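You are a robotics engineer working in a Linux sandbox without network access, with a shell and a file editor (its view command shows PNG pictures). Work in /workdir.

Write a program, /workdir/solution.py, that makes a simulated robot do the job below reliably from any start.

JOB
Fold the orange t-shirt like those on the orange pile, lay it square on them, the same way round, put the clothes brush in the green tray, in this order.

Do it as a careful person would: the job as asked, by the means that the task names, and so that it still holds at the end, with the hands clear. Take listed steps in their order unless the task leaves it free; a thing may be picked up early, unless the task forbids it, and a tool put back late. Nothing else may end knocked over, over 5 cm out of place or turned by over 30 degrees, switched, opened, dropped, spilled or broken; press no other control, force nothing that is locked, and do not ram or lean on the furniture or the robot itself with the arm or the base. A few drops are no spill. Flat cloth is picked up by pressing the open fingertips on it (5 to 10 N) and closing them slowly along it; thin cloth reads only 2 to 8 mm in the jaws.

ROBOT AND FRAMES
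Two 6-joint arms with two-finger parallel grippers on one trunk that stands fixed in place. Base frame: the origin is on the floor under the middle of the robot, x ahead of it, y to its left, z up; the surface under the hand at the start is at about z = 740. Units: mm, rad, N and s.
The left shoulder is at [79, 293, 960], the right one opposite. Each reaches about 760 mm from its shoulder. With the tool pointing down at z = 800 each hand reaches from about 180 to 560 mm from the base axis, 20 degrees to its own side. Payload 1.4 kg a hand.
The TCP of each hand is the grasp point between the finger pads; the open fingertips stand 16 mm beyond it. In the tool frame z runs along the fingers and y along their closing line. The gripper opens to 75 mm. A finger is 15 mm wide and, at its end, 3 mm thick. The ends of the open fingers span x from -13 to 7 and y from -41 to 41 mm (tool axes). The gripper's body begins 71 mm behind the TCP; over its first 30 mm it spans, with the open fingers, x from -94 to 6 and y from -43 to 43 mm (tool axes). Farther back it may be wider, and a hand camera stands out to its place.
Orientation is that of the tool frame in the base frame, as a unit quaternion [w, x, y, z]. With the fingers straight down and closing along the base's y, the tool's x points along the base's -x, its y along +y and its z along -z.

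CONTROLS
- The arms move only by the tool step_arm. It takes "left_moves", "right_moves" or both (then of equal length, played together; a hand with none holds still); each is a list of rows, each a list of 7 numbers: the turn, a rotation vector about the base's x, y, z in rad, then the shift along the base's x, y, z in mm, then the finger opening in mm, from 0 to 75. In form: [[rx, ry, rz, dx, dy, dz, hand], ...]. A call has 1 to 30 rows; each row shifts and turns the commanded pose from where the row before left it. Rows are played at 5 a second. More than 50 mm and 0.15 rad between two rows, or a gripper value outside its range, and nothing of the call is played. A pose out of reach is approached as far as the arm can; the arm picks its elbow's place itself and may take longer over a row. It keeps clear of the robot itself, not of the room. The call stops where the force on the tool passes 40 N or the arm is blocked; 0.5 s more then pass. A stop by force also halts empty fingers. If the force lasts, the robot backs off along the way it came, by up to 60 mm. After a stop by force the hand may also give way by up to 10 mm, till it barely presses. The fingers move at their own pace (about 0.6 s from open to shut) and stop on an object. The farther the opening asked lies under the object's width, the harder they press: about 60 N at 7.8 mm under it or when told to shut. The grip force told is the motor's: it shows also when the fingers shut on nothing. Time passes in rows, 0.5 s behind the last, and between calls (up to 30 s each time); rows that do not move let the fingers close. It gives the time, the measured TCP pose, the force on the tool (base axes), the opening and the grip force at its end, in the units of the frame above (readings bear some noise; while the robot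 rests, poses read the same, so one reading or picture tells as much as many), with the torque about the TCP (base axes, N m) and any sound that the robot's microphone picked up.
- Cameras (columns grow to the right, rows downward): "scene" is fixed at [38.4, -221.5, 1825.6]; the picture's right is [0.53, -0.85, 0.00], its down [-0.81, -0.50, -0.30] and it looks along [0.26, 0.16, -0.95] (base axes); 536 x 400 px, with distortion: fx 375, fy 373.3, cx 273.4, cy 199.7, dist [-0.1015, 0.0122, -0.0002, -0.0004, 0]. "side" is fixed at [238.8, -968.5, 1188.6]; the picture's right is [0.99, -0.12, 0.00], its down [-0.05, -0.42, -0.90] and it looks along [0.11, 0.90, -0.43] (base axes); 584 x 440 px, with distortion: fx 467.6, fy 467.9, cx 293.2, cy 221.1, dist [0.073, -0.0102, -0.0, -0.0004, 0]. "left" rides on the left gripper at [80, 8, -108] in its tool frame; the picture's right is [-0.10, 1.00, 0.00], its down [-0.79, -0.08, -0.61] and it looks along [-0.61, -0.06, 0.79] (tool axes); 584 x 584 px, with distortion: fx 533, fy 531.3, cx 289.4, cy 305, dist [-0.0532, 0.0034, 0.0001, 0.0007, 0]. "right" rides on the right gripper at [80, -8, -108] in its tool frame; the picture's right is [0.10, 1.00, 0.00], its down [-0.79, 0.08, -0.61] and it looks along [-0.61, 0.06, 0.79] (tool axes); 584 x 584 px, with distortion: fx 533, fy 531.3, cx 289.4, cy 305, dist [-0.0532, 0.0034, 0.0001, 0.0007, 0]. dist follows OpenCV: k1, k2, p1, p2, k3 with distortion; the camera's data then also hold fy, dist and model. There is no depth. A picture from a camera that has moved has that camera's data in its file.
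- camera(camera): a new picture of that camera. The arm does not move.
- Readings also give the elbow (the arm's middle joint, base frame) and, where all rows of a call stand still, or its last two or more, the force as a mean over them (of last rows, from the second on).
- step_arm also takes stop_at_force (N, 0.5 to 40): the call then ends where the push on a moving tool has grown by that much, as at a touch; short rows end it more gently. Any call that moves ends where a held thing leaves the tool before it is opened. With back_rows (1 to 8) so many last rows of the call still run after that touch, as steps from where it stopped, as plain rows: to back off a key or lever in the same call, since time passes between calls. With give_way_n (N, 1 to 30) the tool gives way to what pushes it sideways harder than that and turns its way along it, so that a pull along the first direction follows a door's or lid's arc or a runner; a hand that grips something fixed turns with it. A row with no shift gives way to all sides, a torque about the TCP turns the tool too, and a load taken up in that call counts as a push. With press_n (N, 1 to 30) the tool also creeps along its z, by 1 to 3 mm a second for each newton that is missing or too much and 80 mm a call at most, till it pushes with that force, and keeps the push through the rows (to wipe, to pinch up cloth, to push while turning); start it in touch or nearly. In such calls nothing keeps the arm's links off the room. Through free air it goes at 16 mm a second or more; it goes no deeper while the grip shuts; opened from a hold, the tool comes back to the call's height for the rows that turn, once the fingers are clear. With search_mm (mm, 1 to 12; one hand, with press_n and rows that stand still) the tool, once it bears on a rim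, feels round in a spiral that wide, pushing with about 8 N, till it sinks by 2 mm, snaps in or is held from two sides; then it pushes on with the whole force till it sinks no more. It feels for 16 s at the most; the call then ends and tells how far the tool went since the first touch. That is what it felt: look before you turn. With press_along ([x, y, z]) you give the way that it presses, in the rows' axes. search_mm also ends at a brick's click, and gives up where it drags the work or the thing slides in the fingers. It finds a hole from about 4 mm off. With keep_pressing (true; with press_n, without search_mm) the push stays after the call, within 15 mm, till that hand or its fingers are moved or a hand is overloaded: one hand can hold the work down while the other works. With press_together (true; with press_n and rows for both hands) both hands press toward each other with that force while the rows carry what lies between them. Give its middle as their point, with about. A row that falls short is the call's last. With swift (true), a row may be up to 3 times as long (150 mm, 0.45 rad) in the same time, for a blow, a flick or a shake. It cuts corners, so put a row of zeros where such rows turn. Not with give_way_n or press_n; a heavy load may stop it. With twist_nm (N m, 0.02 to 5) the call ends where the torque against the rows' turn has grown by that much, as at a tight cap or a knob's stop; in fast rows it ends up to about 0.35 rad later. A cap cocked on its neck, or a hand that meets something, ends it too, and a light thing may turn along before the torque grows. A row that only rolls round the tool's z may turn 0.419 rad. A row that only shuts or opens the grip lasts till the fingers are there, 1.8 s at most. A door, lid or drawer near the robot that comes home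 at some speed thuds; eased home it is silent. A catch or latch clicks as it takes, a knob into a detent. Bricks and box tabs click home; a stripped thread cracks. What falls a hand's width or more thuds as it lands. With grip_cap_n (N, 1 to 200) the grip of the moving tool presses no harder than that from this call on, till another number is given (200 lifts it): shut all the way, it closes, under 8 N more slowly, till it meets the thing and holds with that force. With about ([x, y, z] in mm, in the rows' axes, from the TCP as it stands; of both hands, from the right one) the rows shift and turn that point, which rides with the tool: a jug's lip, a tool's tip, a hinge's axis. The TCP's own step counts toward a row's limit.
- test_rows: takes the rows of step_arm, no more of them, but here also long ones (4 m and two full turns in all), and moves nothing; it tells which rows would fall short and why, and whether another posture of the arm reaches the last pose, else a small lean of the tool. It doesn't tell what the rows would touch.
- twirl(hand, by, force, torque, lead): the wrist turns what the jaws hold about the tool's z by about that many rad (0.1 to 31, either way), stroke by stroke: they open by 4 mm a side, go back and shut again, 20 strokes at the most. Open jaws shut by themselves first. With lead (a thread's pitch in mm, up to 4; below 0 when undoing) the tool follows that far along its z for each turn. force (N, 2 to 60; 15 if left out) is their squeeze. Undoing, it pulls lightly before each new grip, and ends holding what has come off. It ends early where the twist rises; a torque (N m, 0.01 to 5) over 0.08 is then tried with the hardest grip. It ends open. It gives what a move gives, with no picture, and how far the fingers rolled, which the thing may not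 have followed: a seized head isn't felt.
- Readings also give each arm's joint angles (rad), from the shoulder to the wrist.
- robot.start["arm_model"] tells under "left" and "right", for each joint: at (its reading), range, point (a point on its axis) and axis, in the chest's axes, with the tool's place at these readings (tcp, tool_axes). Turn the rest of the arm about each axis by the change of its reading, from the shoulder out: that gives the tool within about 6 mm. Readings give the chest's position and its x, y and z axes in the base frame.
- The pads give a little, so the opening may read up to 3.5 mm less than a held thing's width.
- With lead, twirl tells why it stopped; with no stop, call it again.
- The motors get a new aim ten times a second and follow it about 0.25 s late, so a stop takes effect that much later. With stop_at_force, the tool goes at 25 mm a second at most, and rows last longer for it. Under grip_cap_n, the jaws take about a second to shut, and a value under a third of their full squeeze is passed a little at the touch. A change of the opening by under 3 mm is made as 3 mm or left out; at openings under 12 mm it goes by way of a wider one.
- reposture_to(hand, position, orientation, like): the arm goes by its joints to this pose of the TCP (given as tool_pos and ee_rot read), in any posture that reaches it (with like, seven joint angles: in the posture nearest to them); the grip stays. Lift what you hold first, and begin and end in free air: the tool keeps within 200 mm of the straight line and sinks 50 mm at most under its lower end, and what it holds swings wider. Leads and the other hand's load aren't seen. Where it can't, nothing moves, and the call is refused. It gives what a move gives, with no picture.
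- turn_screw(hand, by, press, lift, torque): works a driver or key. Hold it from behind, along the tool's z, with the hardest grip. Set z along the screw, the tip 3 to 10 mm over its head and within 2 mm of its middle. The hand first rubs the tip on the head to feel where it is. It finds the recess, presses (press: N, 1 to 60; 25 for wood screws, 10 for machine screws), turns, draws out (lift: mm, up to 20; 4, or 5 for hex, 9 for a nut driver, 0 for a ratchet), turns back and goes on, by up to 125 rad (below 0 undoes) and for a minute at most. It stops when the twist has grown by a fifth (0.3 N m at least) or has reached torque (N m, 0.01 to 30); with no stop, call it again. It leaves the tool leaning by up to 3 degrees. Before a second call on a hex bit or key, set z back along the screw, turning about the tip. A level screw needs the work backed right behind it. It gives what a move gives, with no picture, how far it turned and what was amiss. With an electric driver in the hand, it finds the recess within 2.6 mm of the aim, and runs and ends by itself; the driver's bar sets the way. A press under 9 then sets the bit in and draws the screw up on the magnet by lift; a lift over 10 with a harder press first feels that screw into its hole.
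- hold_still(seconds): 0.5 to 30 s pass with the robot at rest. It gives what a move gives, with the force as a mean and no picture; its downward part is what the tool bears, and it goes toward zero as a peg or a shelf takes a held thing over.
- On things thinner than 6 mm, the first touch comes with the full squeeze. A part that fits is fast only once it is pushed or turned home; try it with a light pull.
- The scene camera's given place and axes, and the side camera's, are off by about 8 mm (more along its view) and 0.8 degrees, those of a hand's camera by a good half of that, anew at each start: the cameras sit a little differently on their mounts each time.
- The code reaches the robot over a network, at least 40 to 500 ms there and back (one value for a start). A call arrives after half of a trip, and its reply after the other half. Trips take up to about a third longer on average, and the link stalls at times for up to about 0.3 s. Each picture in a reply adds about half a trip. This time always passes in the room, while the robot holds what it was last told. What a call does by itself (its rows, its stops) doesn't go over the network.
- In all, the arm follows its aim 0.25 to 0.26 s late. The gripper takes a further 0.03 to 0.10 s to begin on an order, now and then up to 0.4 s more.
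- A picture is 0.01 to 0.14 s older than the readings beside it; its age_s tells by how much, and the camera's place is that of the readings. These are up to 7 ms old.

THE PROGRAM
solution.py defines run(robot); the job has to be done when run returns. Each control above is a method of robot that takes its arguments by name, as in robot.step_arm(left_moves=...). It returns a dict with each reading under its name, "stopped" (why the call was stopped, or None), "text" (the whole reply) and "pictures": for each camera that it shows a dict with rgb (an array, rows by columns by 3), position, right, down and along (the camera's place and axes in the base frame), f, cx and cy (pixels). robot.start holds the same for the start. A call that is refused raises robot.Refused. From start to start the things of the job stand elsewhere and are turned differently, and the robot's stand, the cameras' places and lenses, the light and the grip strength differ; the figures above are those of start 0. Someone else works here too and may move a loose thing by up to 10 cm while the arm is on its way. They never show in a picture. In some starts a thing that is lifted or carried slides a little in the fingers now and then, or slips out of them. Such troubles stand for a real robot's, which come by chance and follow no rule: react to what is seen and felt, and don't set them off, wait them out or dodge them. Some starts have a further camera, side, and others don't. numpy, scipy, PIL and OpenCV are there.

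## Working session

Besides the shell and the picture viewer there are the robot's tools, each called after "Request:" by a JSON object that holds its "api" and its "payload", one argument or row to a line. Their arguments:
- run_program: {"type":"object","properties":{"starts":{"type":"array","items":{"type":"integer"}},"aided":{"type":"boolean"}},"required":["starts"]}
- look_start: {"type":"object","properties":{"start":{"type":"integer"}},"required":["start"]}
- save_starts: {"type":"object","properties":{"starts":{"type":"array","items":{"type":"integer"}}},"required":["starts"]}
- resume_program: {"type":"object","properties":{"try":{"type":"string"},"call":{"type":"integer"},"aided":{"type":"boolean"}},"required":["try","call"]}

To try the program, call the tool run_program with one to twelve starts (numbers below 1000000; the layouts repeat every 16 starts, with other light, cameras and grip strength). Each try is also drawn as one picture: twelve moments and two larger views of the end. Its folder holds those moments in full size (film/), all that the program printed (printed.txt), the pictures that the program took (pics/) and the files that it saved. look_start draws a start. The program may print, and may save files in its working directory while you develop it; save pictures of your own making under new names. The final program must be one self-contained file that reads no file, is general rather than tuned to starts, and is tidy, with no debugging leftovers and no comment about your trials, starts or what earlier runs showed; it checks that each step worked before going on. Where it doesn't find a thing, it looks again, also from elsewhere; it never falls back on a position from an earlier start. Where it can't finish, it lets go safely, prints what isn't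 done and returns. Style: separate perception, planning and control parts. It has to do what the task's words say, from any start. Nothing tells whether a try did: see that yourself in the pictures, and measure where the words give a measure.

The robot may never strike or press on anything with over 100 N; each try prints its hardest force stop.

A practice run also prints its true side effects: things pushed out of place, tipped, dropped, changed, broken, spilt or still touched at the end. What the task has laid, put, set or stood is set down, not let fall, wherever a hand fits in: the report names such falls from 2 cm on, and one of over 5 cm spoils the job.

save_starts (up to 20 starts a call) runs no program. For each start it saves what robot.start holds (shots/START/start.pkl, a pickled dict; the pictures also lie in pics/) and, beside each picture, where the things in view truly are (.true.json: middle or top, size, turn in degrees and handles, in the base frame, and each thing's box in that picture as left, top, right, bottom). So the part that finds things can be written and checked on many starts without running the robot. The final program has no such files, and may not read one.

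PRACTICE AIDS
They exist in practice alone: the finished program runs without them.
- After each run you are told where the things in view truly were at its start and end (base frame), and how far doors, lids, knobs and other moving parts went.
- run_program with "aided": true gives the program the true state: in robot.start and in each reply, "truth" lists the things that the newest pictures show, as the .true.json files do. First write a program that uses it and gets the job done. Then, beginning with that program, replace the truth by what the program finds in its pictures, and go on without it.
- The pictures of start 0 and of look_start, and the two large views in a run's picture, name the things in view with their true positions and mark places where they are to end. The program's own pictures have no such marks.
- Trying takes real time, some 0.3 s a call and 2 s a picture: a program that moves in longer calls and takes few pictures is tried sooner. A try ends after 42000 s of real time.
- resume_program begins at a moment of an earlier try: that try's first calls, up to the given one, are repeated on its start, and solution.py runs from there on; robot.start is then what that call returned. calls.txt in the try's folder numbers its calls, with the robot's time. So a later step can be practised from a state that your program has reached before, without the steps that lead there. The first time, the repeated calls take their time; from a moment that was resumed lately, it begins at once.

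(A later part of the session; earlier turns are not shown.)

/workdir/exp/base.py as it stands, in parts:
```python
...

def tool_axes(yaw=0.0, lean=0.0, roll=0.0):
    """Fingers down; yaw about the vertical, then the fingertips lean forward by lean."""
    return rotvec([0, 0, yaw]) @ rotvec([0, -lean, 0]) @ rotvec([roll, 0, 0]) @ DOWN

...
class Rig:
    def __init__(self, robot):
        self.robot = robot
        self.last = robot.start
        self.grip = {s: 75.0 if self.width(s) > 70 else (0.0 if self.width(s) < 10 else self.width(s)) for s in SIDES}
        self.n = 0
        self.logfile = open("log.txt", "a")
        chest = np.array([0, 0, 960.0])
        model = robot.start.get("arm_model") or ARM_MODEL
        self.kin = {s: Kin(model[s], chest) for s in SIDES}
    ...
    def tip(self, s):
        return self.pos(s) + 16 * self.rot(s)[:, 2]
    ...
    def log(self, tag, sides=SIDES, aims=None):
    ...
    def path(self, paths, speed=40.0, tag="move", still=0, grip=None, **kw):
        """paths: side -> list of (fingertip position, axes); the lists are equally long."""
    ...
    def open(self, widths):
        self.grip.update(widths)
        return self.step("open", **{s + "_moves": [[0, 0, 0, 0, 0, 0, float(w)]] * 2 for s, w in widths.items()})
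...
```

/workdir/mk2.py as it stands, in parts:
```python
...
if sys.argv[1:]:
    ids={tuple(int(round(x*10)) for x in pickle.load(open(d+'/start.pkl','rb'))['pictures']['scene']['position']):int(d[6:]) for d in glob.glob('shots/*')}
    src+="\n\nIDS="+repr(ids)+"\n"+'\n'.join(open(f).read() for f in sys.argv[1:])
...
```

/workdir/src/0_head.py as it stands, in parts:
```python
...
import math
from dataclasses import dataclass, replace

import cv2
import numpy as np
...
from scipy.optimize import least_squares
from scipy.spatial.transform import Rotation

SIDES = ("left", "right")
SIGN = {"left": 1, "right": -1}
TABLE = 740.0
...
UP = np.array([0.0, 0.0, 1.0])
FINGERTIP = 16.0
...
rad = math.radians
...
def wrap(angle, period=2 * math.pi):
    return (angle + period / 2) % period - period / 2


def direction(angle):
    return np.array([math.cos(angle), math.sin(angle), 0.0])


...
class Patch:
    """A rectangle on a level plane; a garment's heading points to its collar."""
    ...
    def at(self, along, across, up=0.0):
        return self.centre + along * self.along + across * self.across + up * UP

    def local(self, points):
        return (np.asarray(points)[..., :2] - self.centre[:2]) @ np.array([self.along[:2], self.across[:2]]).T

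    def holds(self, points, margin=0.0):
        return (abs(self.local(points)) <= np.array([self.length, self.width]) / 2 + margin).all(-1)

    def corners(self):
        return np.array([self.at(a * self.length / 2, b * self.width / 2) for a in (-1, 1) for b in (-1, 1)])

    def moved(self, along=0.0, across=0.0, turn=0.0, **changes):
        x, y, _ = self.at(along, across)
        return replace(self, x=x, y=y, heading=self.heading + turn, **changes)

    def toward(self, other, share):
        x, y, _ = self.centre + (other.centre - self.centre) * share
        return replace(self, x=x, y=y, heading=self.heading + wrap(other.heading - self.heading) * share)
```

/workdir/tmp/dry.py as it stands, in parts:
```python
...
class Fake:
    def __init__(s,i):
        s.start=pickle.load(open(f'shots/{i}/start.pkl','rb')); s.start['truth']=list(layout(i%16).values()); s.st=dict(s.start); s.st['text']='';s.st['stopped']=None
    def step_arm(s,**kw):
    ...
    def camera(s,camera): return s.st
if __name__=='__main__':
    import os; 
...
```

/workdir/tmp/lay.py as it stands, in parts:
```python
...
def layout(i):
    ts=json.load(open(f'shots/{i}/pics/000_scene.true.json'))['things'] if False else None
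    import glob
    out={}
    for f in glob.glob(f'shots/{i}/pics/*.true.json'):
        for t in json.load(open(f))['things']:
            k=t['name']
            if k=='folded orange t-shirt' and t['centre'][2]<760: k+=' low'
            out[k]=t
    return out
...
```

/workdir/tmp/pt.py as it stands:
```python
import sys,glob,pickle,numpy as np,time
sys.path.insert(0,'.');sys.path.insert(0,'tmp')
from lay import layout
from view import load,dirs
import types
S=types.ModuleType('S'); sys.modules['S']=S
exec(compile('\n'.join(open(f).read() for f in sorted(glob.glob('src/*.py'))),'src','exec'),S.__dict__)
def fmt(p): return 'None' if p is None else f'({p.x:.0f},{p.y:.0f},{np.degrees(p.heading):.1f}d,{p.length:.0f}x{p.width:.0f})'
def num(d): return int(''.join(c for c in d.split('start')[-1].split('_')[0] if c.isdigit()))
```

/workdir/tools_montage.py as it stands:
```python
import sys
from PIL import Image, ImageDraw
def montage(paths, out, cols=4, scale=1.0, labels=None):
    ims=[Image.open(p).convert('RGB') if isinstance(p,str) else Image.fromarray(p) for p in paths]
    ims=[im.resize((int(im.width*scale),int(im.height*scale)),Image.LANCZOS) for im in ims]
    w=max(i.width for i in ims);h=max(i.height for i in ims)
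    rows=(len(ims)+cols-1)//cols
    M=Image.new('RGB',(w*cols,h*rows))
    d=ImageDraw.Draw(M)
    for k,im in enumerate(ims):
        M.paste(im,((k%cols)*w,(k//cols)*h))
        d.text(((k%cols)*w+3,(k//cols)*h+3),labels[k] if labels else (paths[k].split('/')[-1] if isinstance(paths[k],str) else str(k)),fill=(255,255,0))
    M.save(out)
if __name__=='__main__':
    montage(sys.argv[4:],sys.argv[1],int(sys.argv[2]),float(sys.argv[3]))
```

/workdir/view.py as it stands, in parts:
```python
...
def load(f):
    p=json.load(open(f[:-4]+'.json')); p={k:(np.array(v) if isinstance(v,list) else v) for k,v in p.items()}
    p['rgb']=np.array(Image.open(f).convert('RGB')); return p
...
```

View /workdir/start0/pics/000_scene.png

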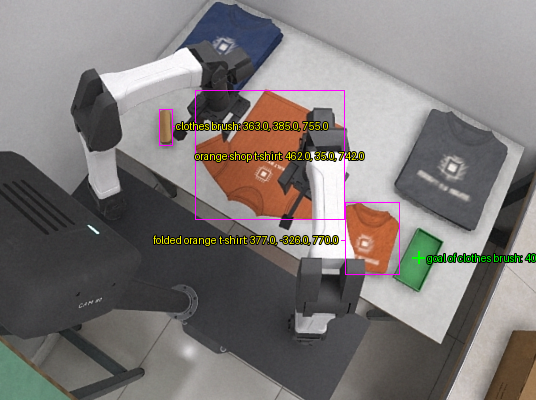

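View /workdir/start0/pics/000_side.png

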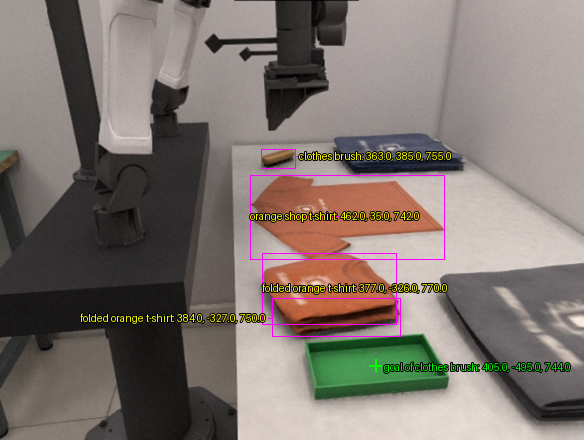

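```bash
cd /workdir && S=200 K=2 python3 v2.py 013 scene:2 scene:3 side:-1 right:-1 && cat runs/013_start48/log.txt | cut -c1-230 | head -90
```

```text
[1] approach t=4.8 | l tip=[598.3 149.1 750.7] err=[0 0 2] 1d F=[ 2 -1  2] w=0.0 | r tip=[334.9 -69.5 750.7] err=[0 0 2] 0d F=[0 1 1] w=0.0
[2] press t=6.4 | l tip=[598.3 149.9 743.5] F=[ 4 -2  8] w=0.0 | r tip=[333.9 -70.1 743.7] F=[-4 -2  2] w=0.0
[3] swing t=13.4 | l tip=[409.1 153.5 741.8] err=[29 14 -2] 7d F=[2 3 9] w=0.0 | r tip=[ 591.8 -121.2  740.9] err=[-19  -9  -2] 10d F=[-10  -3   6] w=0.0
[4] swing t=14.6 | l tip=[395.8 141.7 741.9] err=[16  2 -2] 4d F=[2 2 8] w=0.0 | r tip=[ 610.9 -110.8  741.6] err=[-1  0 -2] 1d F=[2 0 6] w=0.0
[5] up t=15.8 | l tip=[379.5 141.8 761.7] err=[-15   0  -5] 4d F=[ 0  1 -3] w=0.0 | r tip=[ 611.9 -111.2  760. ] err=[ 1  0 -7] 1d F=[10  3 -1] w=0.0
[6] up t=18.1 | l tip=[380.3 140.5 830.8] err=[ 1 -1 -1] 1d F=[ 1  1 -1] w=0.0 | r tip=[ 614.2 -110.   832.1] err=[2 1 2] 1d F=[6 1 1] w=0.0
[7] park t=21.8 | l tip=[ 250.2  331.5 1002.3] err=[0 1 2] 0d F=[ 0  0 -1] w=0.0 | r tip=[ 250.5 -509.6  999.2] err=[ 0  0 -1] 1d F=[-3  3 -3] w=0.0
{'name': 'orange shop t-shirt', 'centre': [504.0, 10.0, 742.0], 'corners': [[653.0, 213.0, 742.0], [353.0, 208.0, 743.0], [274.0, -84.0, 742.0], [732.0, -96.0, 742.0]], 'top_z': 747.0, 'own_corners': [[653.0, 213.0, 742.0], [353.0
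[9] approach t=27.1 | l tip=[446.  194.4 747.3] err=[-1 -2  1] 0d F=[-1  0  2] w=44.7 | r tip=[ 444.2 -136.5  748.8] err=[-2 -1  3] 0d F=[0 0 3] w=45.3
[10] pinch t=41.0 | l tip=[444.7 198.1 739.4] F=[-2 -1 12] w=4.8 | r tip=[ 442.2 -139.5  740.2] F=[ 0  2 12] w=4.6
[11] lift t=44.7 | l tip=[596.8 192.9 916.9] err=[ 0 -3 -5] 1d F=[-5  1 -1] w=4.7 | r tip=[ 595.8 -134.9  915.2] err=[ 0  1 -7] 1d F=[-7 -1 -1] w=2.9
[12] lay t=49.1 | l tip=[409.1 195.7 746.8] err=[ 2 -1 -3] 1d F=[4 0 0] w=4.7 | r tip=[ 410.4 -134.5  749.2] err=[ 4  1 -1] 1d F=[ 6  2 -1] w=2.9
[13] open t=50.9 | l tip=[409.6 196.  746.7] F=[0 0 0] w=29.7 | r tip=[ 408.7 -135.5  749. ] F=[0 0 0] w=29.9
[14] up t=52.4 | l tip=[407.4 195.9 836.5] err=[-2  0  0] 0d F=[-2  2 -2] w=29.7 | r tip=[ 407.9 -134.7  839.3] err=[-1  1  0] 0d F=[ 1  0 -2] w=29.9
[15] approach t=54.2 | l tip=[521.  195.3 749.2] err=[ 2 -1  3] 1d F=[-2  0  0] w=44.7 | r tip=[ 519.1 -134.   748.6] err=[1 2 3] 1d F=[-6 -3  2] w=44.9
[16] pinch t=63.8 | l tip=[520.2 198.2 739.2] F=[-4  0 10] w=4.3 | r tip=[ 514.1 -136.4  740.6] F=[ 0  2 10] w=4.3
[17] lift t=67.2 | l tip=[390.8 195.4 877.3] err=[ 1 -1 -9] 1d F=[ 3 -1  0] w=4.0 | r tip=[ 394.5 -131.8  876.6] err=[ 5  4 -9] 1d F=[4 3 0] w=4.1
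[18] lay t=71.4 | l tip=[556.9 193.1 751.2] err=[-2 -3  1] 1d F=[-10   1   0] w=4.1 | r tip=[ 555.  -138.4  752.1] err=[-3 -2  2] 0d F=[-1  0  0] w=4.1
[19] open t=73.1 | l tip=[557.2 192.7 751.7] F=[-1  0 -1] w=30.1 | r tip=[ 555.7 -137.9  751. ] F=[-5 -2  0] w=30.1
[20] up t=74.7 | l tip=[558.8 194.7 838.1] err=[ 2  2 -4] 1d F=[-5  1 -1] w=30.1 | r tip=[ 557.2 -137.   838.1] err=[ 2  1 -3] 0d F=[8 4 0] w=30.1
[21] park t=79.4 | l tip=[ 250.9  329.6 1001.6] err=[1 0 2] 1d F=[3 0 2] w=30.1 | r tip=[ 250.2 -510.9 1002.3] err=[ 0 -1  2] 1d F=[-3  3 -2] w=30.1
{'name': 'orange shop t-shirt', 'centre': [497.0, 9.0, 749.0], 'corners': [[434.0, 208.0, 745.0], [429.0, -158.0, 748.0], [547.0, -180.0, 753.0], [574.0, 210.0, 743.0]], 'top_z': 768.0, 'own_corners': [[517.0, 218.0, 742.0], [478.
[23] approach t=85.3 | l tip=[496.8 170.6 757.8] err=[-1  1  3] 1d F=[0 0 2] w=74.9 | r tip=[500.5 -93.5 756.5] err=[-1  1  2] 0d F=[0 0 2] w=0.0
[24] press t=87.0 | l tip=[496.2 171.1 749.3] F=[-2  0  1] w=74.8 | r tip=[500.8 -93.4 748.7] F=[0 0 2] w=0.0
[25] swing t=92.5 | l tip=[336.1  36.  746.6] err=[ 2  1 -3] 1d F=[-2  5  7] w=74.6 | r tip=[581.9 -61.5 746. ] err=[-1 -5 -3] 1d F=[ 3 -1  6] w=0.0
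[26] up t=93.7 | l tip=[335.3  36.2 767. ] err=[-1  0 -5] 0d F=[ 0  0 -2] w=74.9 | r tip=[582.6 -59.8 763.5] err=[ 1  2 -8] 1d F=[-3 -2 -2] w=0.0
[27] up t=95.4 | l tip=[334.6  34.5 836.9] err=[-1 -2  0] 1d F=[ 0  0 -2] w=74.9 | r tip=[583.8 -57.2 833.6] err=[1 2 0] 1d F=[-1 -2 -2] w=0.0
[28] park t=99.1 | l tip=[ 250.1  331.2 1003. ] err=[0 1 3] 0d F=[ 0  0 -2] w=74.9 | r tip=[ 252.4 -509.6 1002.2] err=[2 1 2] 1d F=[-1  3 -3] w=0.0
{'name': 'orange shop t-shirt', 'centre': [491.0, -23.0, 749.0], 'corners': [[353.0, 145.0, 742.0], [283.0, -3.0, 745.0], [609.0, -159.0, 754.0], [678.0, -45.0, 748.0]], 'top_z': 769.0, 'own_corners': [[326.0, 109.0, 742.0], [303.
[30] approach t=104.2 | l tip=[499.4  32.7 752.3] err=[-2 -1  0] 0d F=[ 4 -2  2] w=49.8 | r tip=[452.1 -57.2 754.4] err=[-3 -1  2] 1d F=[-1  0  2] w=49.7
[31] pinch t=107.6 STOP=stopped in row 8 (left hand): the held thing left the tool; the commanded pose is now the  | l tip=[496.9  26.4 749.9] F=[5 0 3] w=18.6 | r tip=[462.2 -45.8 743.1] F=[ 1 -1  2] w=18.4
[32] lift t=110.6 | l tip=[497.6  26.4 996.2] err=[ 1  2 -4] 1d F=[-5  0 -3] w=5.1 | r tip=[458.3 -52.3 995.8] err=[-2 -5 -5] 1d F=[4 2 0] w=5.0
[33] carry t=115.8 | l tip=[ 489.7 -255.8  998.9] err=[-4  0 -2] 1d F=[ 2 -3  0] w=4.4 | r tip=[ 511.7 -328.4 1003.8] err=[-1  5  3] 1d F=[-4  3 -1] w=4.8
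{'name': 'orange shop t-shirt', 'centre': [509.0, -299.0, 922.0], 'corners': [[540.0, -227.0, 847.0], [461.0, -260.0, 837.0], [478.0, -347.0, 860.0], [578.0, -355.0, 849.0]], 'top_z': 1024.0, 'own_corners': [[483.0, -289.0, 817.0]
[36] lay t=122.4 | l tip=[ 284.9 -311.4  808.9] err=[ 3 -3  6] 2d F=[-2  9  1] w=4.4 | r tip=[ 305.3 -388.5  803.5] err=[ 4 -2  0] 2d F=[-2  2  0] w=4.8
[37] open t=128.7 | l tip=[ 284.7 -310.6  808.1] F=[ 1 -3 -1] w=30.4 | r tip=[ 303.5 -388.4  803.5] F=[-1  0  0] w=29.8
[38] up t=131.0 | l tip=[ 259.1 -292.2  880.3] err=[-2  1 -3] 1d F=[ 2 -9  0] w=30.4 | r tip=[ 289.6 -409.4  880.8] err=[ 0  0 -2] 0d F=[-4  2 -1] w=29.8
[39] inspect t=135.0 | l tip=[253.3 330.1 999.7] err=[3 0 0] 1d F=[-1  0  0] w=30.4 | r tip=[ 286.8 -356.7  997. ] err=[0 0 1] 1d F=[-2  0 -2] w=74.7
[41] park t=137.8 | l tip=[ 249.1  331.4 1000.3] err=[-1  1  0] 1d F=[-2  0 -3] w=30.4 | r tip=[ 246.1 -509.4  999.5] err=[-4  1  0] 1d F=[-1  0  0] w=74.7
{'name': 'orange shop t-shirt', 'centre': [370.0, -338.0, 797.0], 'corners': [[440.0, -229.0, 796.0], [270.0, -292.0, 808.0], [291.0, -425.0, 803.0], [476.0, -395.0, 803.0]], 'top_z': 819.0, 'own_corners': [[448.0, -287.0, 786.0],
```

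View /workdir/tmp/a.png

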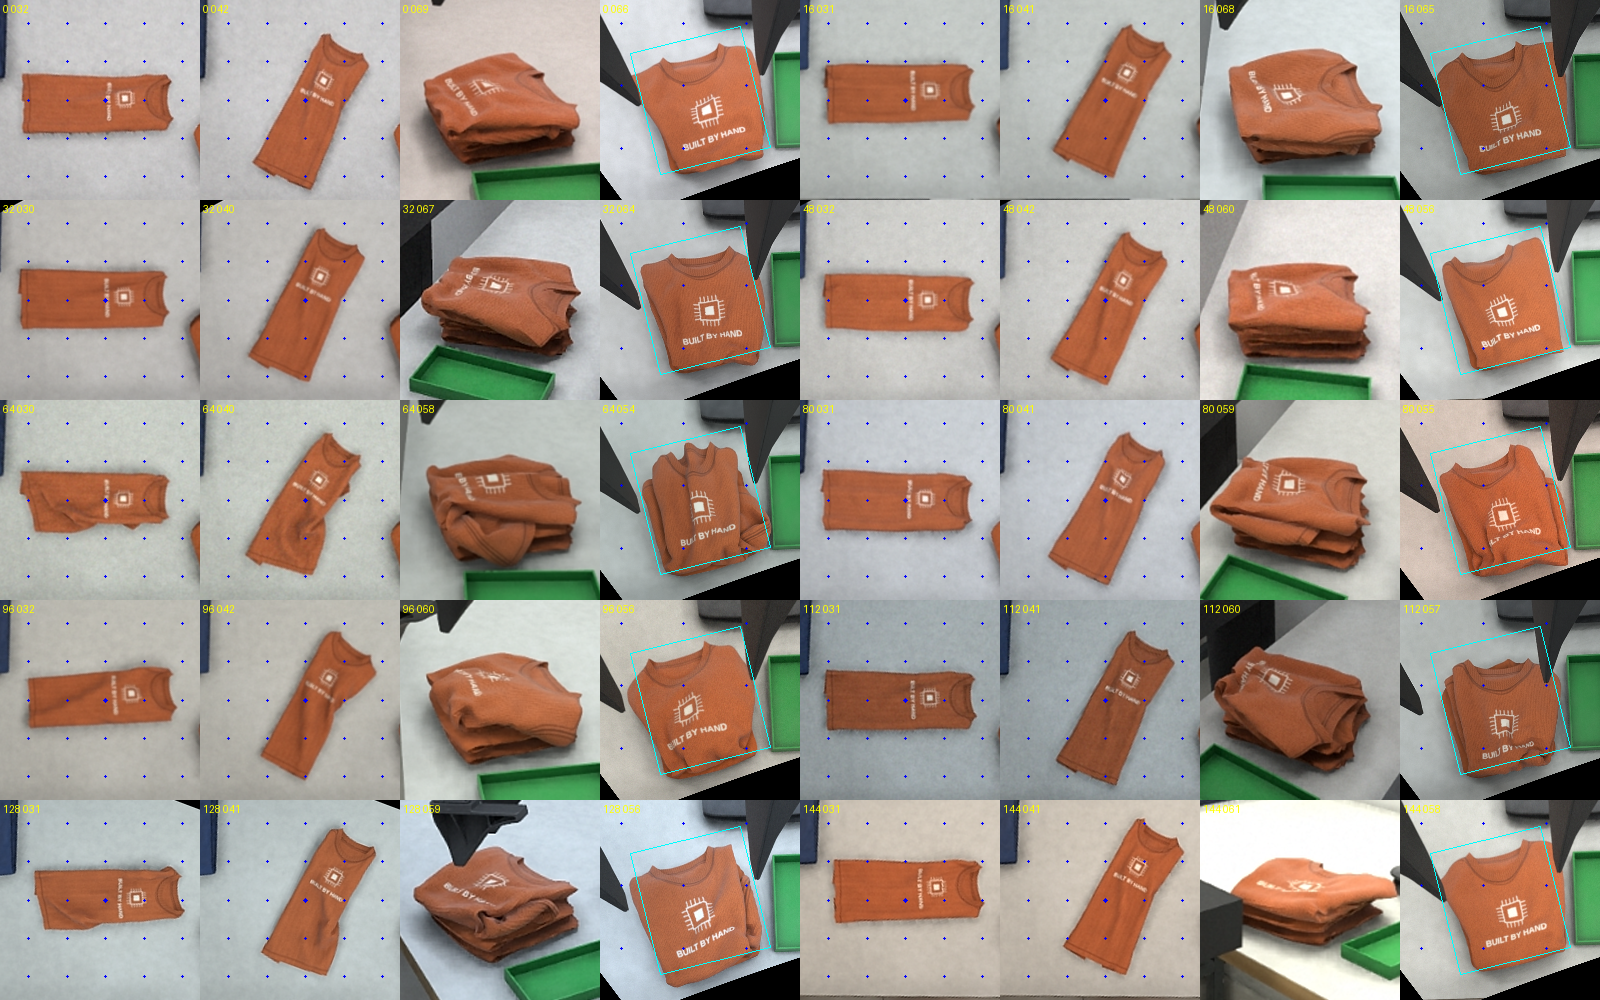

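```bash
cd /workdir && python3 - <<'E'
import pickle,glob,ast
s=pickle.load(open('shots/3/start.pkl','rb'))
for k,v in s.items():
    if k not in('pictures','arm_model','text'): print(repr(k),v)
print({k:(v if k!='rgb' else v.shape) for k,v in s['pictures']['scene'].items()})
ts=[l for l in open('runs/013_start48/log.txt') if l.startswith('{')]
print(ts[-1])
import sys; sys.path.insert(0,'tmp')
from lay import layout
for k,v in layout(3).items(): print(v)
E
cat runs/013_start48/printed.txt; python3 tools_montage.py tmp/a.png 3 1 shots/3/pics/000_scene.png shots/4/pics/000_scene.png shots/7/pics/000_scene.png shots/8/pics/000_scene.png shots/14/pics/000_scene.png shots/15/pics/000_scene.png
```

```text
'stopped' None
'clock' 0.0
'left_tool_pos' [320.8, 228.4, 1000.2]
'left_ee_rot' [-0.003, 0.002, 1.0, -0.001]
'left_wrist_force' [0.4, 1.3, -0.3]
'left_torque' [-0.05, 0.02, 0.0]
'left_width' 75.0
'left_finger_force' 0.0
'left_joint angles' [0.23, 0.164, 0.0, 1.569, 1.414, 1.567, 0.227]
'left_elbow' [120.9, 285.9, 1220.1]
'right_tool_pos' [269.0, -55.2, 952.6]
'right_ee_rot' [0.003, -0.002, 1.0, 0.001]
'right_wrist_force' [-1.1, -1.0, 0.4]
'right_torque' [-0.01, -0.01, 0.0]
'right_width' 75.0
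'right_finger_force' 0.1
'right_joint angles' [0.771, 0.304, 0.0, 1.581, 1.25, 1.574, 0.768]
'right_elbow' [131.0, -231.0, 1211.9]
'chest position' [0.0, -0.1, 960.2]
'chest axes' [[1.0, 0.0, 0.0], [0.0, 1.0, 0.0], [0.0, 0.0, 1.0]]
{'position': array([ 702.5,  331.4, 1837.9]), 'right': array([-0.5748,  0.8183,  0.    ]), 'down': array([ 0.7649,  0.5373, -0.3553]), 'along': array([-0.2907, -0.2042, -0.9348]), 'f': 362.7, 'cx': 273.4, 'cy': 199.7, 'fy': 361.1, 'dist': array([-0.1015,  0.0122, -0.0002, -0.0004,  0.    ]), 'model': 'radial', 'age_s': 0.076, 'rgb': (400, 536, 3)}
{'name': 'orange shop t-shirt', 'centre': [370.0, -338.0, 797.0], 'corners': [[440.0, -229.0, 796.0], [270.0, -292.0, 808.0], [291.0, -425.0, 803.0], [476.0, -395.0, 803.0]], 'top_z': 819.0, 'own_corners': [[448.0, -287.0, 786.0], [448.0, -370.0, 792.0], [423.0, -315.0, 800.0], [427.0, -362.0, 805.0]], 'lies_open': 0.27, 'neck': [459.0, -298.0, 783.0]}

{'name': 'orange shop t-shirt', 'centre': [562.0, 185.0, 742.0], 'corners': [[762.0, 342.0, 743.0], [453.0, 411.0, 743.0], [469.0, -49.0, 743.0], [772.0, 41.0, 742.0]], 'top_z': 748.0, 'own_corners': [[772.0, 41.0, 742.0], [762.0, 342.0, 743.0], [453.0, 411.0, 743.0], [469.0, -49.0, 743.0]], 'lies_open': 1.0, 'neck': [382.0, 179.0, 742.0], 'box': [-23, 87, 551, 441]}
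{'name': 'clothes brush', 'centre': [480.0, 567.0, 755.0], 'size': [38.0, 120.0, 31.0], 'yaw': -38.0, 'tilt': 0, 'foot_top_z': [740.0, 771.0]}
{'name': 'green tray', 'centre': [505.0, -345.0, 750.0], 'size': [84.0, 170.0, 20.0], 'yaw': -90.0, 'tilt': 0, 'foot_top_z': [740.0, 760.0]}
{'name': 'folded orange t-shirt', 'centre': [496.0, -166.0, 770.0], 'size': [180.0, 199.0, 20.0], 'yaw': -86.0, 'tilt': 0, 'foot_top_z': [760.0, 781.0]}
{'name': 'folded orange t-shirt', 'centre': [503.0, -171.0, 750.0], 'size': [180.0, 199.0, 20.0], 'yaw': -88.0, 'tilt': 0, 'foot_top_z': [737.0, 762.0], 'box': [-24, 310, -15, 338]}
[4.8, 4.6] [4.3, 4.3] [18.6, 18.4] far l [-76.  58.  32.] far r [ 84.  50. -24.] hang [[-16, 7, -184], [6, -46, -163], [3, -3, -136], [14, -36, -121], [30, 3, -175]]
near l [-78.  36.  30.] near r [78. 31. -1.] 
```

View /workdir/tmp/a.png

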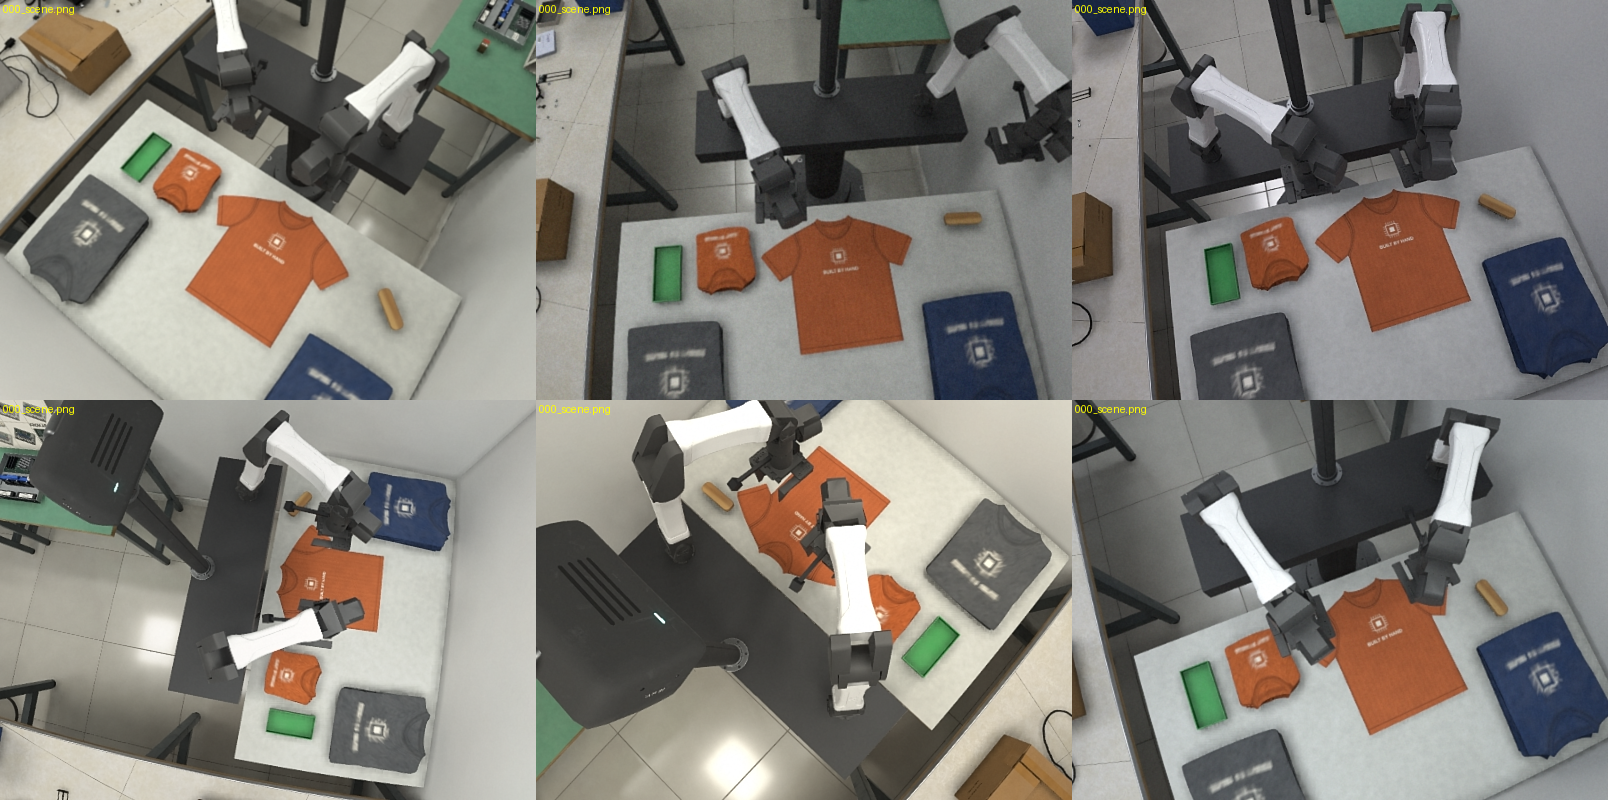

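```bash
cd /workdir && cat > src/2_planning.py <<'E'
# ---------------------------------------------------------------------------- planning

FINGERS_DOWN = np.diag([-1.0, 1.0, -1.0])
HAND_BALLS = np.array([[80, 0, -108], [-82, 31, -83], [-82, -31, -83], [-6, 31, -83], [-6, -31, -83],
                       [-44, 0, -135], [-44, 0, -175]], float)
HAND_RADII = np.array([22, 15, 15, 15, 15, 38, 42], float)
DECK_CORNER = np.array([155.0, 460.0, 870.0])   # of the platform that carries the arms
CRUISE = TABLE + 110.0

# How dearly yaw, lean and roll are given up where a pose is out of reach.
ANY_ATTITUDE = (1.0, 0.3, 0.5)
LEVEL_JAWS = (1.0, 0.3, 3.0)
STEADY_LEAN = (0.7, 1.0, 0.7)

FOLD_LINE = 0.189       # from the shirt's middle line, as a share of its width
FOLD_OVERRUN = 40.0     # a folded edge is drawn on by so much, which pulls its flap straight
FOLD_LIFT = ({"left": 180.0, "right": 180.0}, {"left": 115.0, "right": 160.0})
FOLD_SWING = (150.0, 129.0)
HOLD_SPAN = 46.0        # from the strip's middle line to each hand
HOLD_LEAN = rad(34)
HANG_LEAN = rad(22)
LAY_ROLL = rad(35)
LAY_BEYOND = 60.0
LAY_INSET = 11.0
LAY_HEIGHT = 22.0


@dataclass(frozen=True, eq=False)
class Pose:
    """The fingertips' place; yaw turns the hand, lean tips the fingers forward, roll to the left."""
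    tip: np.ndarray
    yaw: float
    lean: float = 0.0
    roll: float = 0.0

    @property
    def attitude(self):
        return np.array([self.yaw, self.lean, self.roll])

    @cached_property
    def axes(self):
        (cy, cl, cr), (sy, sl, sr) = np.cos(self.attitude), np.sin(self.attitude)
        return (np.array([[cy, -sy, 0], [sy, cy, 0], [0, 0, 1]]) @ np.array([[1, 0, 0], [0, cr, -sr], [0, sr, cr]])
                @ np.array([[cl, 0, -sl], [0, 1, 0], [sl, 0, cl]]) @ FINGERS_DOWN)

    @property
    def tcp(self):
        return self.tip - FINGERTIP * self.axes[:, 2]

    @property
    def balls(self):
        return self.tcp + HAND_BALLS @ self.axes.T

    def shifted(self, by):
        return replace(self, tip=self.tip + by)

    def toward(self, other, share):
        return Pose(self.tip + (other.tip - self.tip) * share,
                    *(self.attitude + (other.attitude - self.attitude) * share))

    def turn_to(self, other):
        return Rotation.from_matrix(other.axes @ self.axes.T).as_rotvec()


class Arm:
    """The geometry of one arm, taken from the robot's arm model."""

    def __init__(self, model, chest):
        points, axes = np.array(model["point"]) + chest, np.array(model["axis"])
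        tcp, tool = np.array(model["tcp"]) + chest, np.array(model["tool_axes"])
        wrist = points[5] + axes[5] * ((points[6] - points[5]) @ axes[5])
        self.base = np.array([*points[0, :2], points[1, 2]])
        self.offset, self.upper, self.fore, self.link = np.linalg.norm(
            np.diff([self.base, points[1], points[3], points[4], wrist], axis=0), axis=1)
        self.wrist = tool @ (wrist - tcp)
        joints = [1, 3, 4, 5, 6]
        limits = np.array(model["range"])[joints]
        self.play = (limits[:, 1] - limits[:, 0]) / 2 - 0.04
        self.middle = limits.mean(1) - np.array(model["at"])[joints] + self.solve(tcp, tool.T)[0]
        self.middle[3:] = 0.0

    def solve(self, tcp, axes):
        """The angles from the shoulder out, the reach to spare, and the joints' places."""
        wrist = tcp + axes @ self.wrist
        bearing = self.bearing(wrist)
        out, sideways = direction(bearing), direction(bearing + math.pi / 2)
        fingers = axes[:, 2]
        lean = math.atan2(fingers @ out, -fingers[2])
        shoulder = self.base + self.offset * out
        forearm_end = wrist - self.link * (math.sin(lean) * out - math.cos(lean) * UP)
        ahead, height = (forearm_end - shoulder) @ out, forearm_end[2] - shoulder[2]
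        span, slope = math.hypot(ahead, height), math.atan2(height, ahead)
        upper = slope + corner_angle(self.upper, span, self.fore)
        fore = slope - corner_angle(self.fore, span, self.upper)
        back = -(math.cos(lean) * out + math.sin(lean) * UP)
        angles = np.array([math.pi / 2 - upper, upper - fore, fore + math.pi / 2 - lean,
                           math.asin(max(-1.0, min(1.0, fingers @ sideways))),
                           math.atan2(-axes[:, 1] @ back, axes[:, 0] @ back)])
        elbow = shoulder + self.upper * (math.cos(upper) * out + math.sin(upper) * UP)
        return angles, self.upper + self.fore - span, np.array([shoulder, elbow, forearm_end, wrist, tcp])

    def bearing(self, point):
        return math.atan2(point[1] - self.base[1], point[0] - self.base[0])

    def margins(self, pose, other=None):
        """The room left, in about mm, to the arm's limits, the table, the deck and the other hand."""
        angles, spare, _ = self.solve(pose.tcp, pose.axes)
        balls = pose.balls
        rooms = [[spare - 4], 200 * (self.play - abs(angles - self.middle)), balls[:, 2] - HAND_RADII - TABLE + 4,
                 np.linalg.norm(np.maximum(abs(balls) - DECK_CORNER, 0), axis=1) - HAND_RADII - 20]
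        if other is not None:
            rooms.append((cdist(balls, other.balls) - HAND_RADII).min(1) - HAND_RADII - 6)
        return np.concatenate(rooms)

    def misfits(self, attitude, wish, weights, other):
        lacking = np.maximum(0, 8 - self.margins(Pose(wish.tip, *attitude), other))
        return np.concatenate([weights * (attitude - wish.attitude), 0.2 * lacking])

    def fit(self, wish, weights=ANY_ATTITUDE, other=None):
        """The pose at the wished place whose attitude is the nearest one that the arm can take."""
        if not self.misfits(wish.attitude, wish, weights, other).any():
            return wish
        bearing = self.bearing(wish.tip)
        guesses = ([np.clip(wish.yaw, bearing - 1.8, bearing + 1.8), wish.lean, wish.roll],
                   [np.clip(wish.yaw, bearing - 0.8, bearing + 0.8), 0.7, 0.0])
        fits = [least_squares(self.misfits, guess, args=(wish, weights, other), max_nfev=30) for guess in guesses]
        return Pose(wish.tip, *min(fits, key=lambda found: found.cost).x)

    def strain(self, wish, weights=ANY_ATTITUDE):
        """How far a wished pose lies from one that the arm can take."""
        return np.linalg.norm(self.misfits(self.fit(wish, weights).attitude, wish, weights, None))


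def corner_angle(first, second, opposite):
    return math.acos(max(-1.0, min(1.0, (first ** 2 + second ** 2 - opposite ** 2) / (2 * first * second))))


def fitted(arms, stage, weights=ANY_ATTITUDE):
    """A stage (a pose for each hand that moves) brought within reach, the hands clear of each other."""
    poses, other = {}, None
    for side, wish in stage.items():
        other = poses[side] = arms[side].fit(wish, weights, other)
    return poses


def shifted(stage, by):
    return {side: pose.shifted(by) for side, pose in stage.items()}


def in_steps(stages, speed):
    """The stages with enough between them that no step is longer than speed."""
    steps = stages[:1]
    for start, goal in zip(stages, stages[1:]):
        count = math.ceil(max(max(np.linalg.norm(goal[side].tip - start[side].tip) / speed,
                                  np.linalg.norm(start[side].turn_to(goal[side])) / 0.12, 1) for side in goal))
        steps += [{side: start[side].toward(goal[side], (i + 1) / count) for side in goal} for i in range(count)]
    return steps


def plan_route(arms, start, goal):
    """Up, across above all things on the table, and down."""
    stages = []
    for share in np.linspace(0, 1, 5):
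        stage = {side: start[side].toward(goal[side], share) for side in goal}
        stages.append({side: pose.shifted(UP * max(0, CRUISE - pose.tip[2])) for side, pose in stage.items()})
    return [fitted(arms, stage) for stage in stages + [goal]]


def rest_pose(arms, side, outward=10.0, radius=200.0):
    arm, bearing = arms[side], SIGN[side] * rad(outward)
    return arm.fit(Pose(arm.base + radius * direction(bearing), bearing, rad(5)))


def plan_parks(arms, eye, patches):
    """Places to rest the arms, those first that hide the least of some patches from a camera."""
    def hidden(side, pose):
        joints = arms[side].solve(pose.tcp, pose.axes)[2]
        points = np.concatenate([*(np.linspace(a, b, 6) for a, b in zip(joints, joints[1:])), pose.balls])
        scale = (eye[2] - TABLE) / (eye[2] - points[:, 2])
        shadow = eye + (points - eye) * scale[:, None]
        return sum((np.maximum(0, 60 * scale - patch.distance(shadow)) ** 2).sum() for patch in patches)

    ranked = {side: sorted((rest_pose(arms, side, outward) for outward in (10, 35, -15, -45)),
                           key=partial(hidden, side)) for side in SIDES}
    return [dict(zip(SIDES, poses)) for poses in zip(*ranked.values())]


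def plan_slide(arms, start, goal, holds, bulge=0.0):
    """Stages for fingertips that press on a garment and slide it from start to goal.

    holds gives (along, across, yaw) on the garment for each hand; a yaw of None is left to the arm.
    """
    shares = np.linspace(0, 1, 9)
    patches = [start.toward(goal, share) for share in shares]
    patches = [replace(patch, y=patch.y + bulge * 6.75 * share * (1 - share) ** 2)
               for patch, share in zip(patches, shares)]
    halfway = patches[len(patches) // 2]
    yaws = {side: arms[side].bearing(halfway.at(along, across)) - halfway.heading if yaw is None else yaw
            for side, (along, across, yaw) in holds.items()}
    return [fitted(arms, {side: Pose(patch.at(along, across), patch.heading + yaws[side], rad(10))
                          for side, (along, across, _) in holds.items()}) for patch in patches]


def shirt_holds(shirt):
    return {"left": (-0.33 * shirt.length, -0.36 * shirt.width, None),
            "right": (0.36 * shirt.length, 0.32 * shirt.width, None)}


def strip_holds(strip):
    return {"left": (-0.37 * strip.length, 0.0, 0.0), "right": (0.33 * strip.length, 0.0, None)}


def fold_pinches(shirt, across):
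    """Both hands at the ends of a fold line, the jaws closing across it."""
    return {"left": Pose(shirt.at(23 - shirt.length / 2, across), shirt.heading),
            "right": Pose(shirt.at(shirt.length / 2 - 26, across), shirt.heading + math.pi)}


def crosswise_place(arms, shirt):
    """Where to fold the sides: with the near sleeve on the table, as far as the arms reach."""
    def cost(ahead):
        place = replace(shirt, x=shirt.x + ahead, y=shirt.y - 15, heading=-math.pi / 2)
        pinches = fold_pinches(place, FOLD_LINE * shirt.width - FOLD_OVERRUN)
        return max(arms[side].strain(pose, LEVEL_JAWS) for side, pose in pinches.items()) + abs(ahead - 30) / 700, place

    return min(map(cost, range(-45, 31, 15)), key=lambda choice: choice[0])[1]


def plan_side_fold(arms, pinches, outward, lifts, swing):
    """Stages that lift a fold line till its flap hangs, and stages that lay it back on the flap."""
    def stage(out, share, gap=0.0):
        return fitted(arms, {side: pose.shifted(outward * out + UP * (lifts[side] * share + gap))
                             for side, pose in pinches.items()})

    lift = [stage(-swing * (1 - math.cos(angle)), math.sin(angle)) for angle in np.radians(range(15, 91, 15))]
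    lay = [stage(-swing + (swing + FOLD_OVERRUN) * share, 1 - share, 8 * share) for share in np.linspace(0, 1, 7)[1:]]
    return lift, lay


def middle_hold(line, span, lean=HOLD_LEAN, roll=0.0):
    """The hands facing each other on the strip's middle line, the jaws closing across that line."""
    return {side: Pose(line.at(0, SIGN[side] * span), line.heading - SIGN[side] * math.pi / 2, lean, SIGN[side] * roll)
            for side in SIDES}


def lengthwise_place(arms, strip, pile, near_edge):
    """Where to pick the strip up: collar away, clear of the pile, in good reach of both hands."""
    def cost(heading, y):
        x = max(strip.x - 30, near_edge + 0.37 * strip.length + 25)
        place = replace(strip, x=x, y=y, heading=heading)
        strain = max(arms[side].strain(pose, LEVEL_JAWS) for side, pose in middle_hold(place, HOLD_SPAN).items())
        gap = pile.distance(np.linspace(*place.corners()[::2], 12)).min()
        return strain + 0.3 * abs(heading - strip.heading) + abs(y - strip.y) / 1500 + max(0, 25 - gap) / 50, place

    choices = itertools.product(np.radians([-20, -10, 0]), strip.y + np.array([-90, -60, -30, 0, 30]))
    return min(itertools.starmap(cost, choices), key=lambda choice: choice[0])[1]


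def plan_half_fold(arms, strip, pile, span):
    """Stages that lift the strip by its middle line, carry it past the pile and lay it back on it."""
    drop = strip.length / 2 + 14
    hanging = replace(strip, z=pile.z + drop + 15)
    lean = HOLD_LEAN + HANG_LEAN

    def hang_at(beyond):
        return pile.moved(along=pile.length / 2 + beyond, z=pile.z + drop - 0.6 * beyond)

    beyond = next((beyond for beyond in np.arange(LAY_BEYOND, 0, -10)
                   if all(arms[side].margins(pose).min() > 4 for side, pose
                          in fitted(arms, middle_hold(hang_at(beyond), span, lean, LAY_ROLL), STEADY_LEAN).items())), 0)
    start = hang_at(beyond)
    end = pile.moved(along=LAY_INSET - pile.length / 2, z=pile.z + LAY_HEIGHT)
    lift = [middle_hold(replace(strip, z=strip.z + 20).toward(hanging, share), span, HOLD_LEAN + HANG_LEAN * share)
            for share in np.linspace(0, 1, 6)]
    carry = [middle_hold(hanging.toward(replace(start, z=hanging.z), share), span, lean, LAY_ROLL * share)
             for share in np.linspace(0, 1, 10)[1:]]
    lay = [middle_hold(start.toward(end, share), span, HOLD_LEAN + HANG_LEAN * min(1, 2.5 * (1 - share)), LAY_ROLL)
           for share in np.linspace(0, 1, 8)]
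    leave = [middle_hold(end.moved(along=-20 * share, z=end.z + 80 * share), span + 20 * share,
                         roll=LAY_ROLL * (1 - share)) for share in (0.3, 1.0)]
    return [[fitted(arms, stage, STEADY_LEAN) for stage in stages] for stages in (lift, carry, lay, leave)]


def plan_transfer(arm, brush, place):
    """The poses at which a hand takes the brush across its middle and sets it down, equally tilted."""
    def cost(yaws, lean, roll):
        poses = [Pose(patch.centre * [1, 1, 0] + UP * (patch.z + 10), yaw, lean, roll)
                 for patch, yaw in zip((brush, place), yaws)]
        lacking = sum(max(0, 12 - arm.margins(pose.shifted(UP * up)).min()) for pose in poses for up in (0, 70))
        twist = sum(abs(pose.yaw - arm.bearing(pose.tip)) for pose in poses)
        return lacking + abs(lean) + 3 * abs(roll) + 0.05 * twist, poses

    yaws = itertools.product(*[wrap(patch.heading, math.pi) + np.array([-math.pi, 0, math.pi]) for patch in (brush, place)])
    yaws = [pair for pair in yaws
            if all(abs(yaw - arm.bearing(patch.centre)) < 2.1 for yaw, patch in zip(pair, (brush, place)))]
    choices = itertools.product(yaws, np.radians(range(0, 46, 5)), np.radians([0, -12, 12]))
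    return min(itertools.starmap(cost, choices), key=lambda choice: choice[0])
E
python3 - <<'E'
import re
p='/workdir/src/0_head.py'
s=open(p).read()
s=s.replace("from dataclasses import dataclass, replace\n","from dataclasses import dataclass, replace\nfrom functools import cached_property, partial\n")
s=s.replace("from scipy.spatial.transform import Rotation\n","from scipy.spatial.distance import cdist\nfrom scipy.spatial.transform import Rotation\n")
s=s.replace('''    def holds(self, points, margin=0.0):
        return (abs(self.local(points)) <= np.array([self.length, self.width]) / 2 + margin).all(-1)
''','''    def distance(self, points):
        return np.linalg.norm(np.maximum(abs(self.local(points)) - [self.length / 2, self.width / 2], 0), axis=-1)

    def holds(self, points, margin=0.0):
        return self.distance(points) <= margin
''')
s=s.replace('''        x, y, _ = self.centre + (other.centre - self.centre) * share
        return replace(self, x=x, y=y, heading=''','''        x, y, z = self.centre + (other.centre - self.centre) * share
        return replace(self, x=x, y=y, z=z, heading=''')
open(p,'w').write(s)
E
cat > tmp/t_plan.py <<'E'
from pt import *
sys.path.insert(0,'exp')
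import base
np.set_printoptions(suppress=True,precision=0,linewidth=200)
def truth_patches(i):
    L=layout(i); t=L['orange shop t-shirt']; c=np.array(t['own_corners']); n=np.array(t['neck']); hem=(c[0]+c[1])/2
    h=np.arctan2(*(n-hem)[[1,0]]); m=hem+S.direction(h)*190.5
    shirt=S.Patch(m[0],m[1],h,381,296)
    p=L['folded orange t-shirt']; pile=S.Patch(*p['centre'][:2],np.radians(p['yaw']+90),199,180,781)
    b=L['clothes brush']; brush=S.Patch(*b['centre'][:2],np.radians(b['yaw']+90),120,38,740)
    b=L['green tray']; tray=S.Patch(*b['centre'][:2],np.radians(b['yaw']+90),170,84,744)
    return shirt,pile,brush,tray
def worst(arms,stages):
    m=1e9
    for st in S.in_steps(stages,40):
        o=None
        for s,p in st.items():
            m=min(m,arms[s].margins(p,o).min()); o=p
    return round(m)
def att(st): return ' '.join(str(np.degrees(p.attitude).round().astype(int)) for p in st.values())
if __name__=='__main__':
  for i in map(int,sys.argv[1:]):
    st=pickle.load(open(f'shots/{i}/start.pkl','rb'))
    arms={s:S.Arm(st['arm_model'][s],np.array(st['chest position'])) for s in S.SIDES}
    shirt,pile,brush,tray=truth_patches(i)
    t0=time.time()
    cw=S.crosswise_place(arms,shirt)
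    sl=S.plan_slide(arms,shirt,cw,S.shirt_holds(shirt),10)
    print(i,fmt(shirt),'cw',fmt(cw),'slide',worst(arms,sl),att(sl[0]),att(sl[-1]))
    b=S.FOLD_LINE*shirt.width; cur=cw
    for k,sg in enumerate((-1,1)):
        pin=S.fitted(arms,S.fold_pinches(cur,sg*b),S.LEVEL_JAWS)
        lift,lay=S.plan_side_fold(arms,pin,sg*cur.across,S.FOLD_LIFT[k],S.FOLD_SWING[k])
        print('   fold',att(pin),'top',att(lift[-1]),'end',att(lay[-1]),worst(arms,lift+lay))
        cur=cur.moved(across=sg*S.FOLD_OVERRUN)
    strip=S.replace(cur,width=150)
    lw=S.lengthwise_place(arms,strip,pile,shirt.x-shirt.length/2)
    sl=S.plan_slide(arms,strip,lw,S.strip_holds(strip))
    hold=S.fitted(arms,S.middle_hold(lw,S.HOLD_SPAN),S.LEVEL_JAWS)
    print('   lw',fmt(lw),worst(arms,sl),att(sl[0]),att(sl[-1]),'hold',att(hold))
    lift,carry,lay,leave=S.plan_half_fold(arms,lw,pile,42)
    print('   half',[worst(arms,x) for x in (lift,carry,lay,leave)],'beyond',round(pile.local((lay[0]['left'].tip+lay[0]['right'].tip)/2)[0]),att(lift[-1]),att(lay[0]),att(lay[-1]),'cpu',round(time.time()-t0,1))
E
python3 tmp/t_plan.py 0 3 4 6 7 8 9 14 15
```

```text
Traceback (most recent call last):
  File "/workdir/tmp/t_plan.py", line 25, in <module>
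    shirt,pile,brush,tray=truth_patches(i)
                          ~~~~~~~~~~~~~^^^
  File "/workdir/tmp/t_plan.py", line 11, in truth_patches
    b=L['green tray']; tray=S.Patch(*b['centre'][:2],np.radians(b['yaw']+90),170,84,744)
                                     ~^^^^^^^^^^
KeyError: 'centre'
```

```bash
cd /workdir && python3 - <<'E'
import sys; sys.path.insert(0,'tmp')
from lay import layout
for i in (0,4,8): print(layout(i)['green tray'])
E
python3 - <<'E'
s=open('/workdir/tmp/lay.py').read()
s=s.replace("            k=t['name']\n","            k=t['name']\n            if 'centre' not in t: continue\n")
open('/workdir/tmp/lay.py','w').write(s)
E
python3 tmp/t_plan.py 0 3 4 6 7 8 9 14 15
```

```text
{'name': 'green tray', 'top': [405.0, -495.0, 744.0], 'size': [78.0, 164.0], 'yaw': -90.0}
{'name': 'green tray', 'top': [505.0, -545.0, 744.0], 'size': [78.0, 164.0], 'yaw': -90.0}
{'name': 'green tray', 'centre': [355.0, -495.0, 750.0], 'size': [84.0, 170.0, 20.0], 'yaw': -90.0, 'tilt': 0, 'foot_top_z': [740.0, 760.0]}Traceback (most recent call last):
  File "/workdir/tmp/t_plan.py", line 25, in <module>
    shirt,pile,brush,tray=truth_patches(i)
                          ~~~~~~~~~~~~~^^^
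  File "/workdir/tmp/t_plan.py", line 11, in truth_patches
    b=L['green tray']; tray=S.Patch(*b['centre'][:2],np.radians(b['yaw']+90),170,84,744)
      ~^^^^^^^^^^^^^^
KeyError: 'green tray'
```

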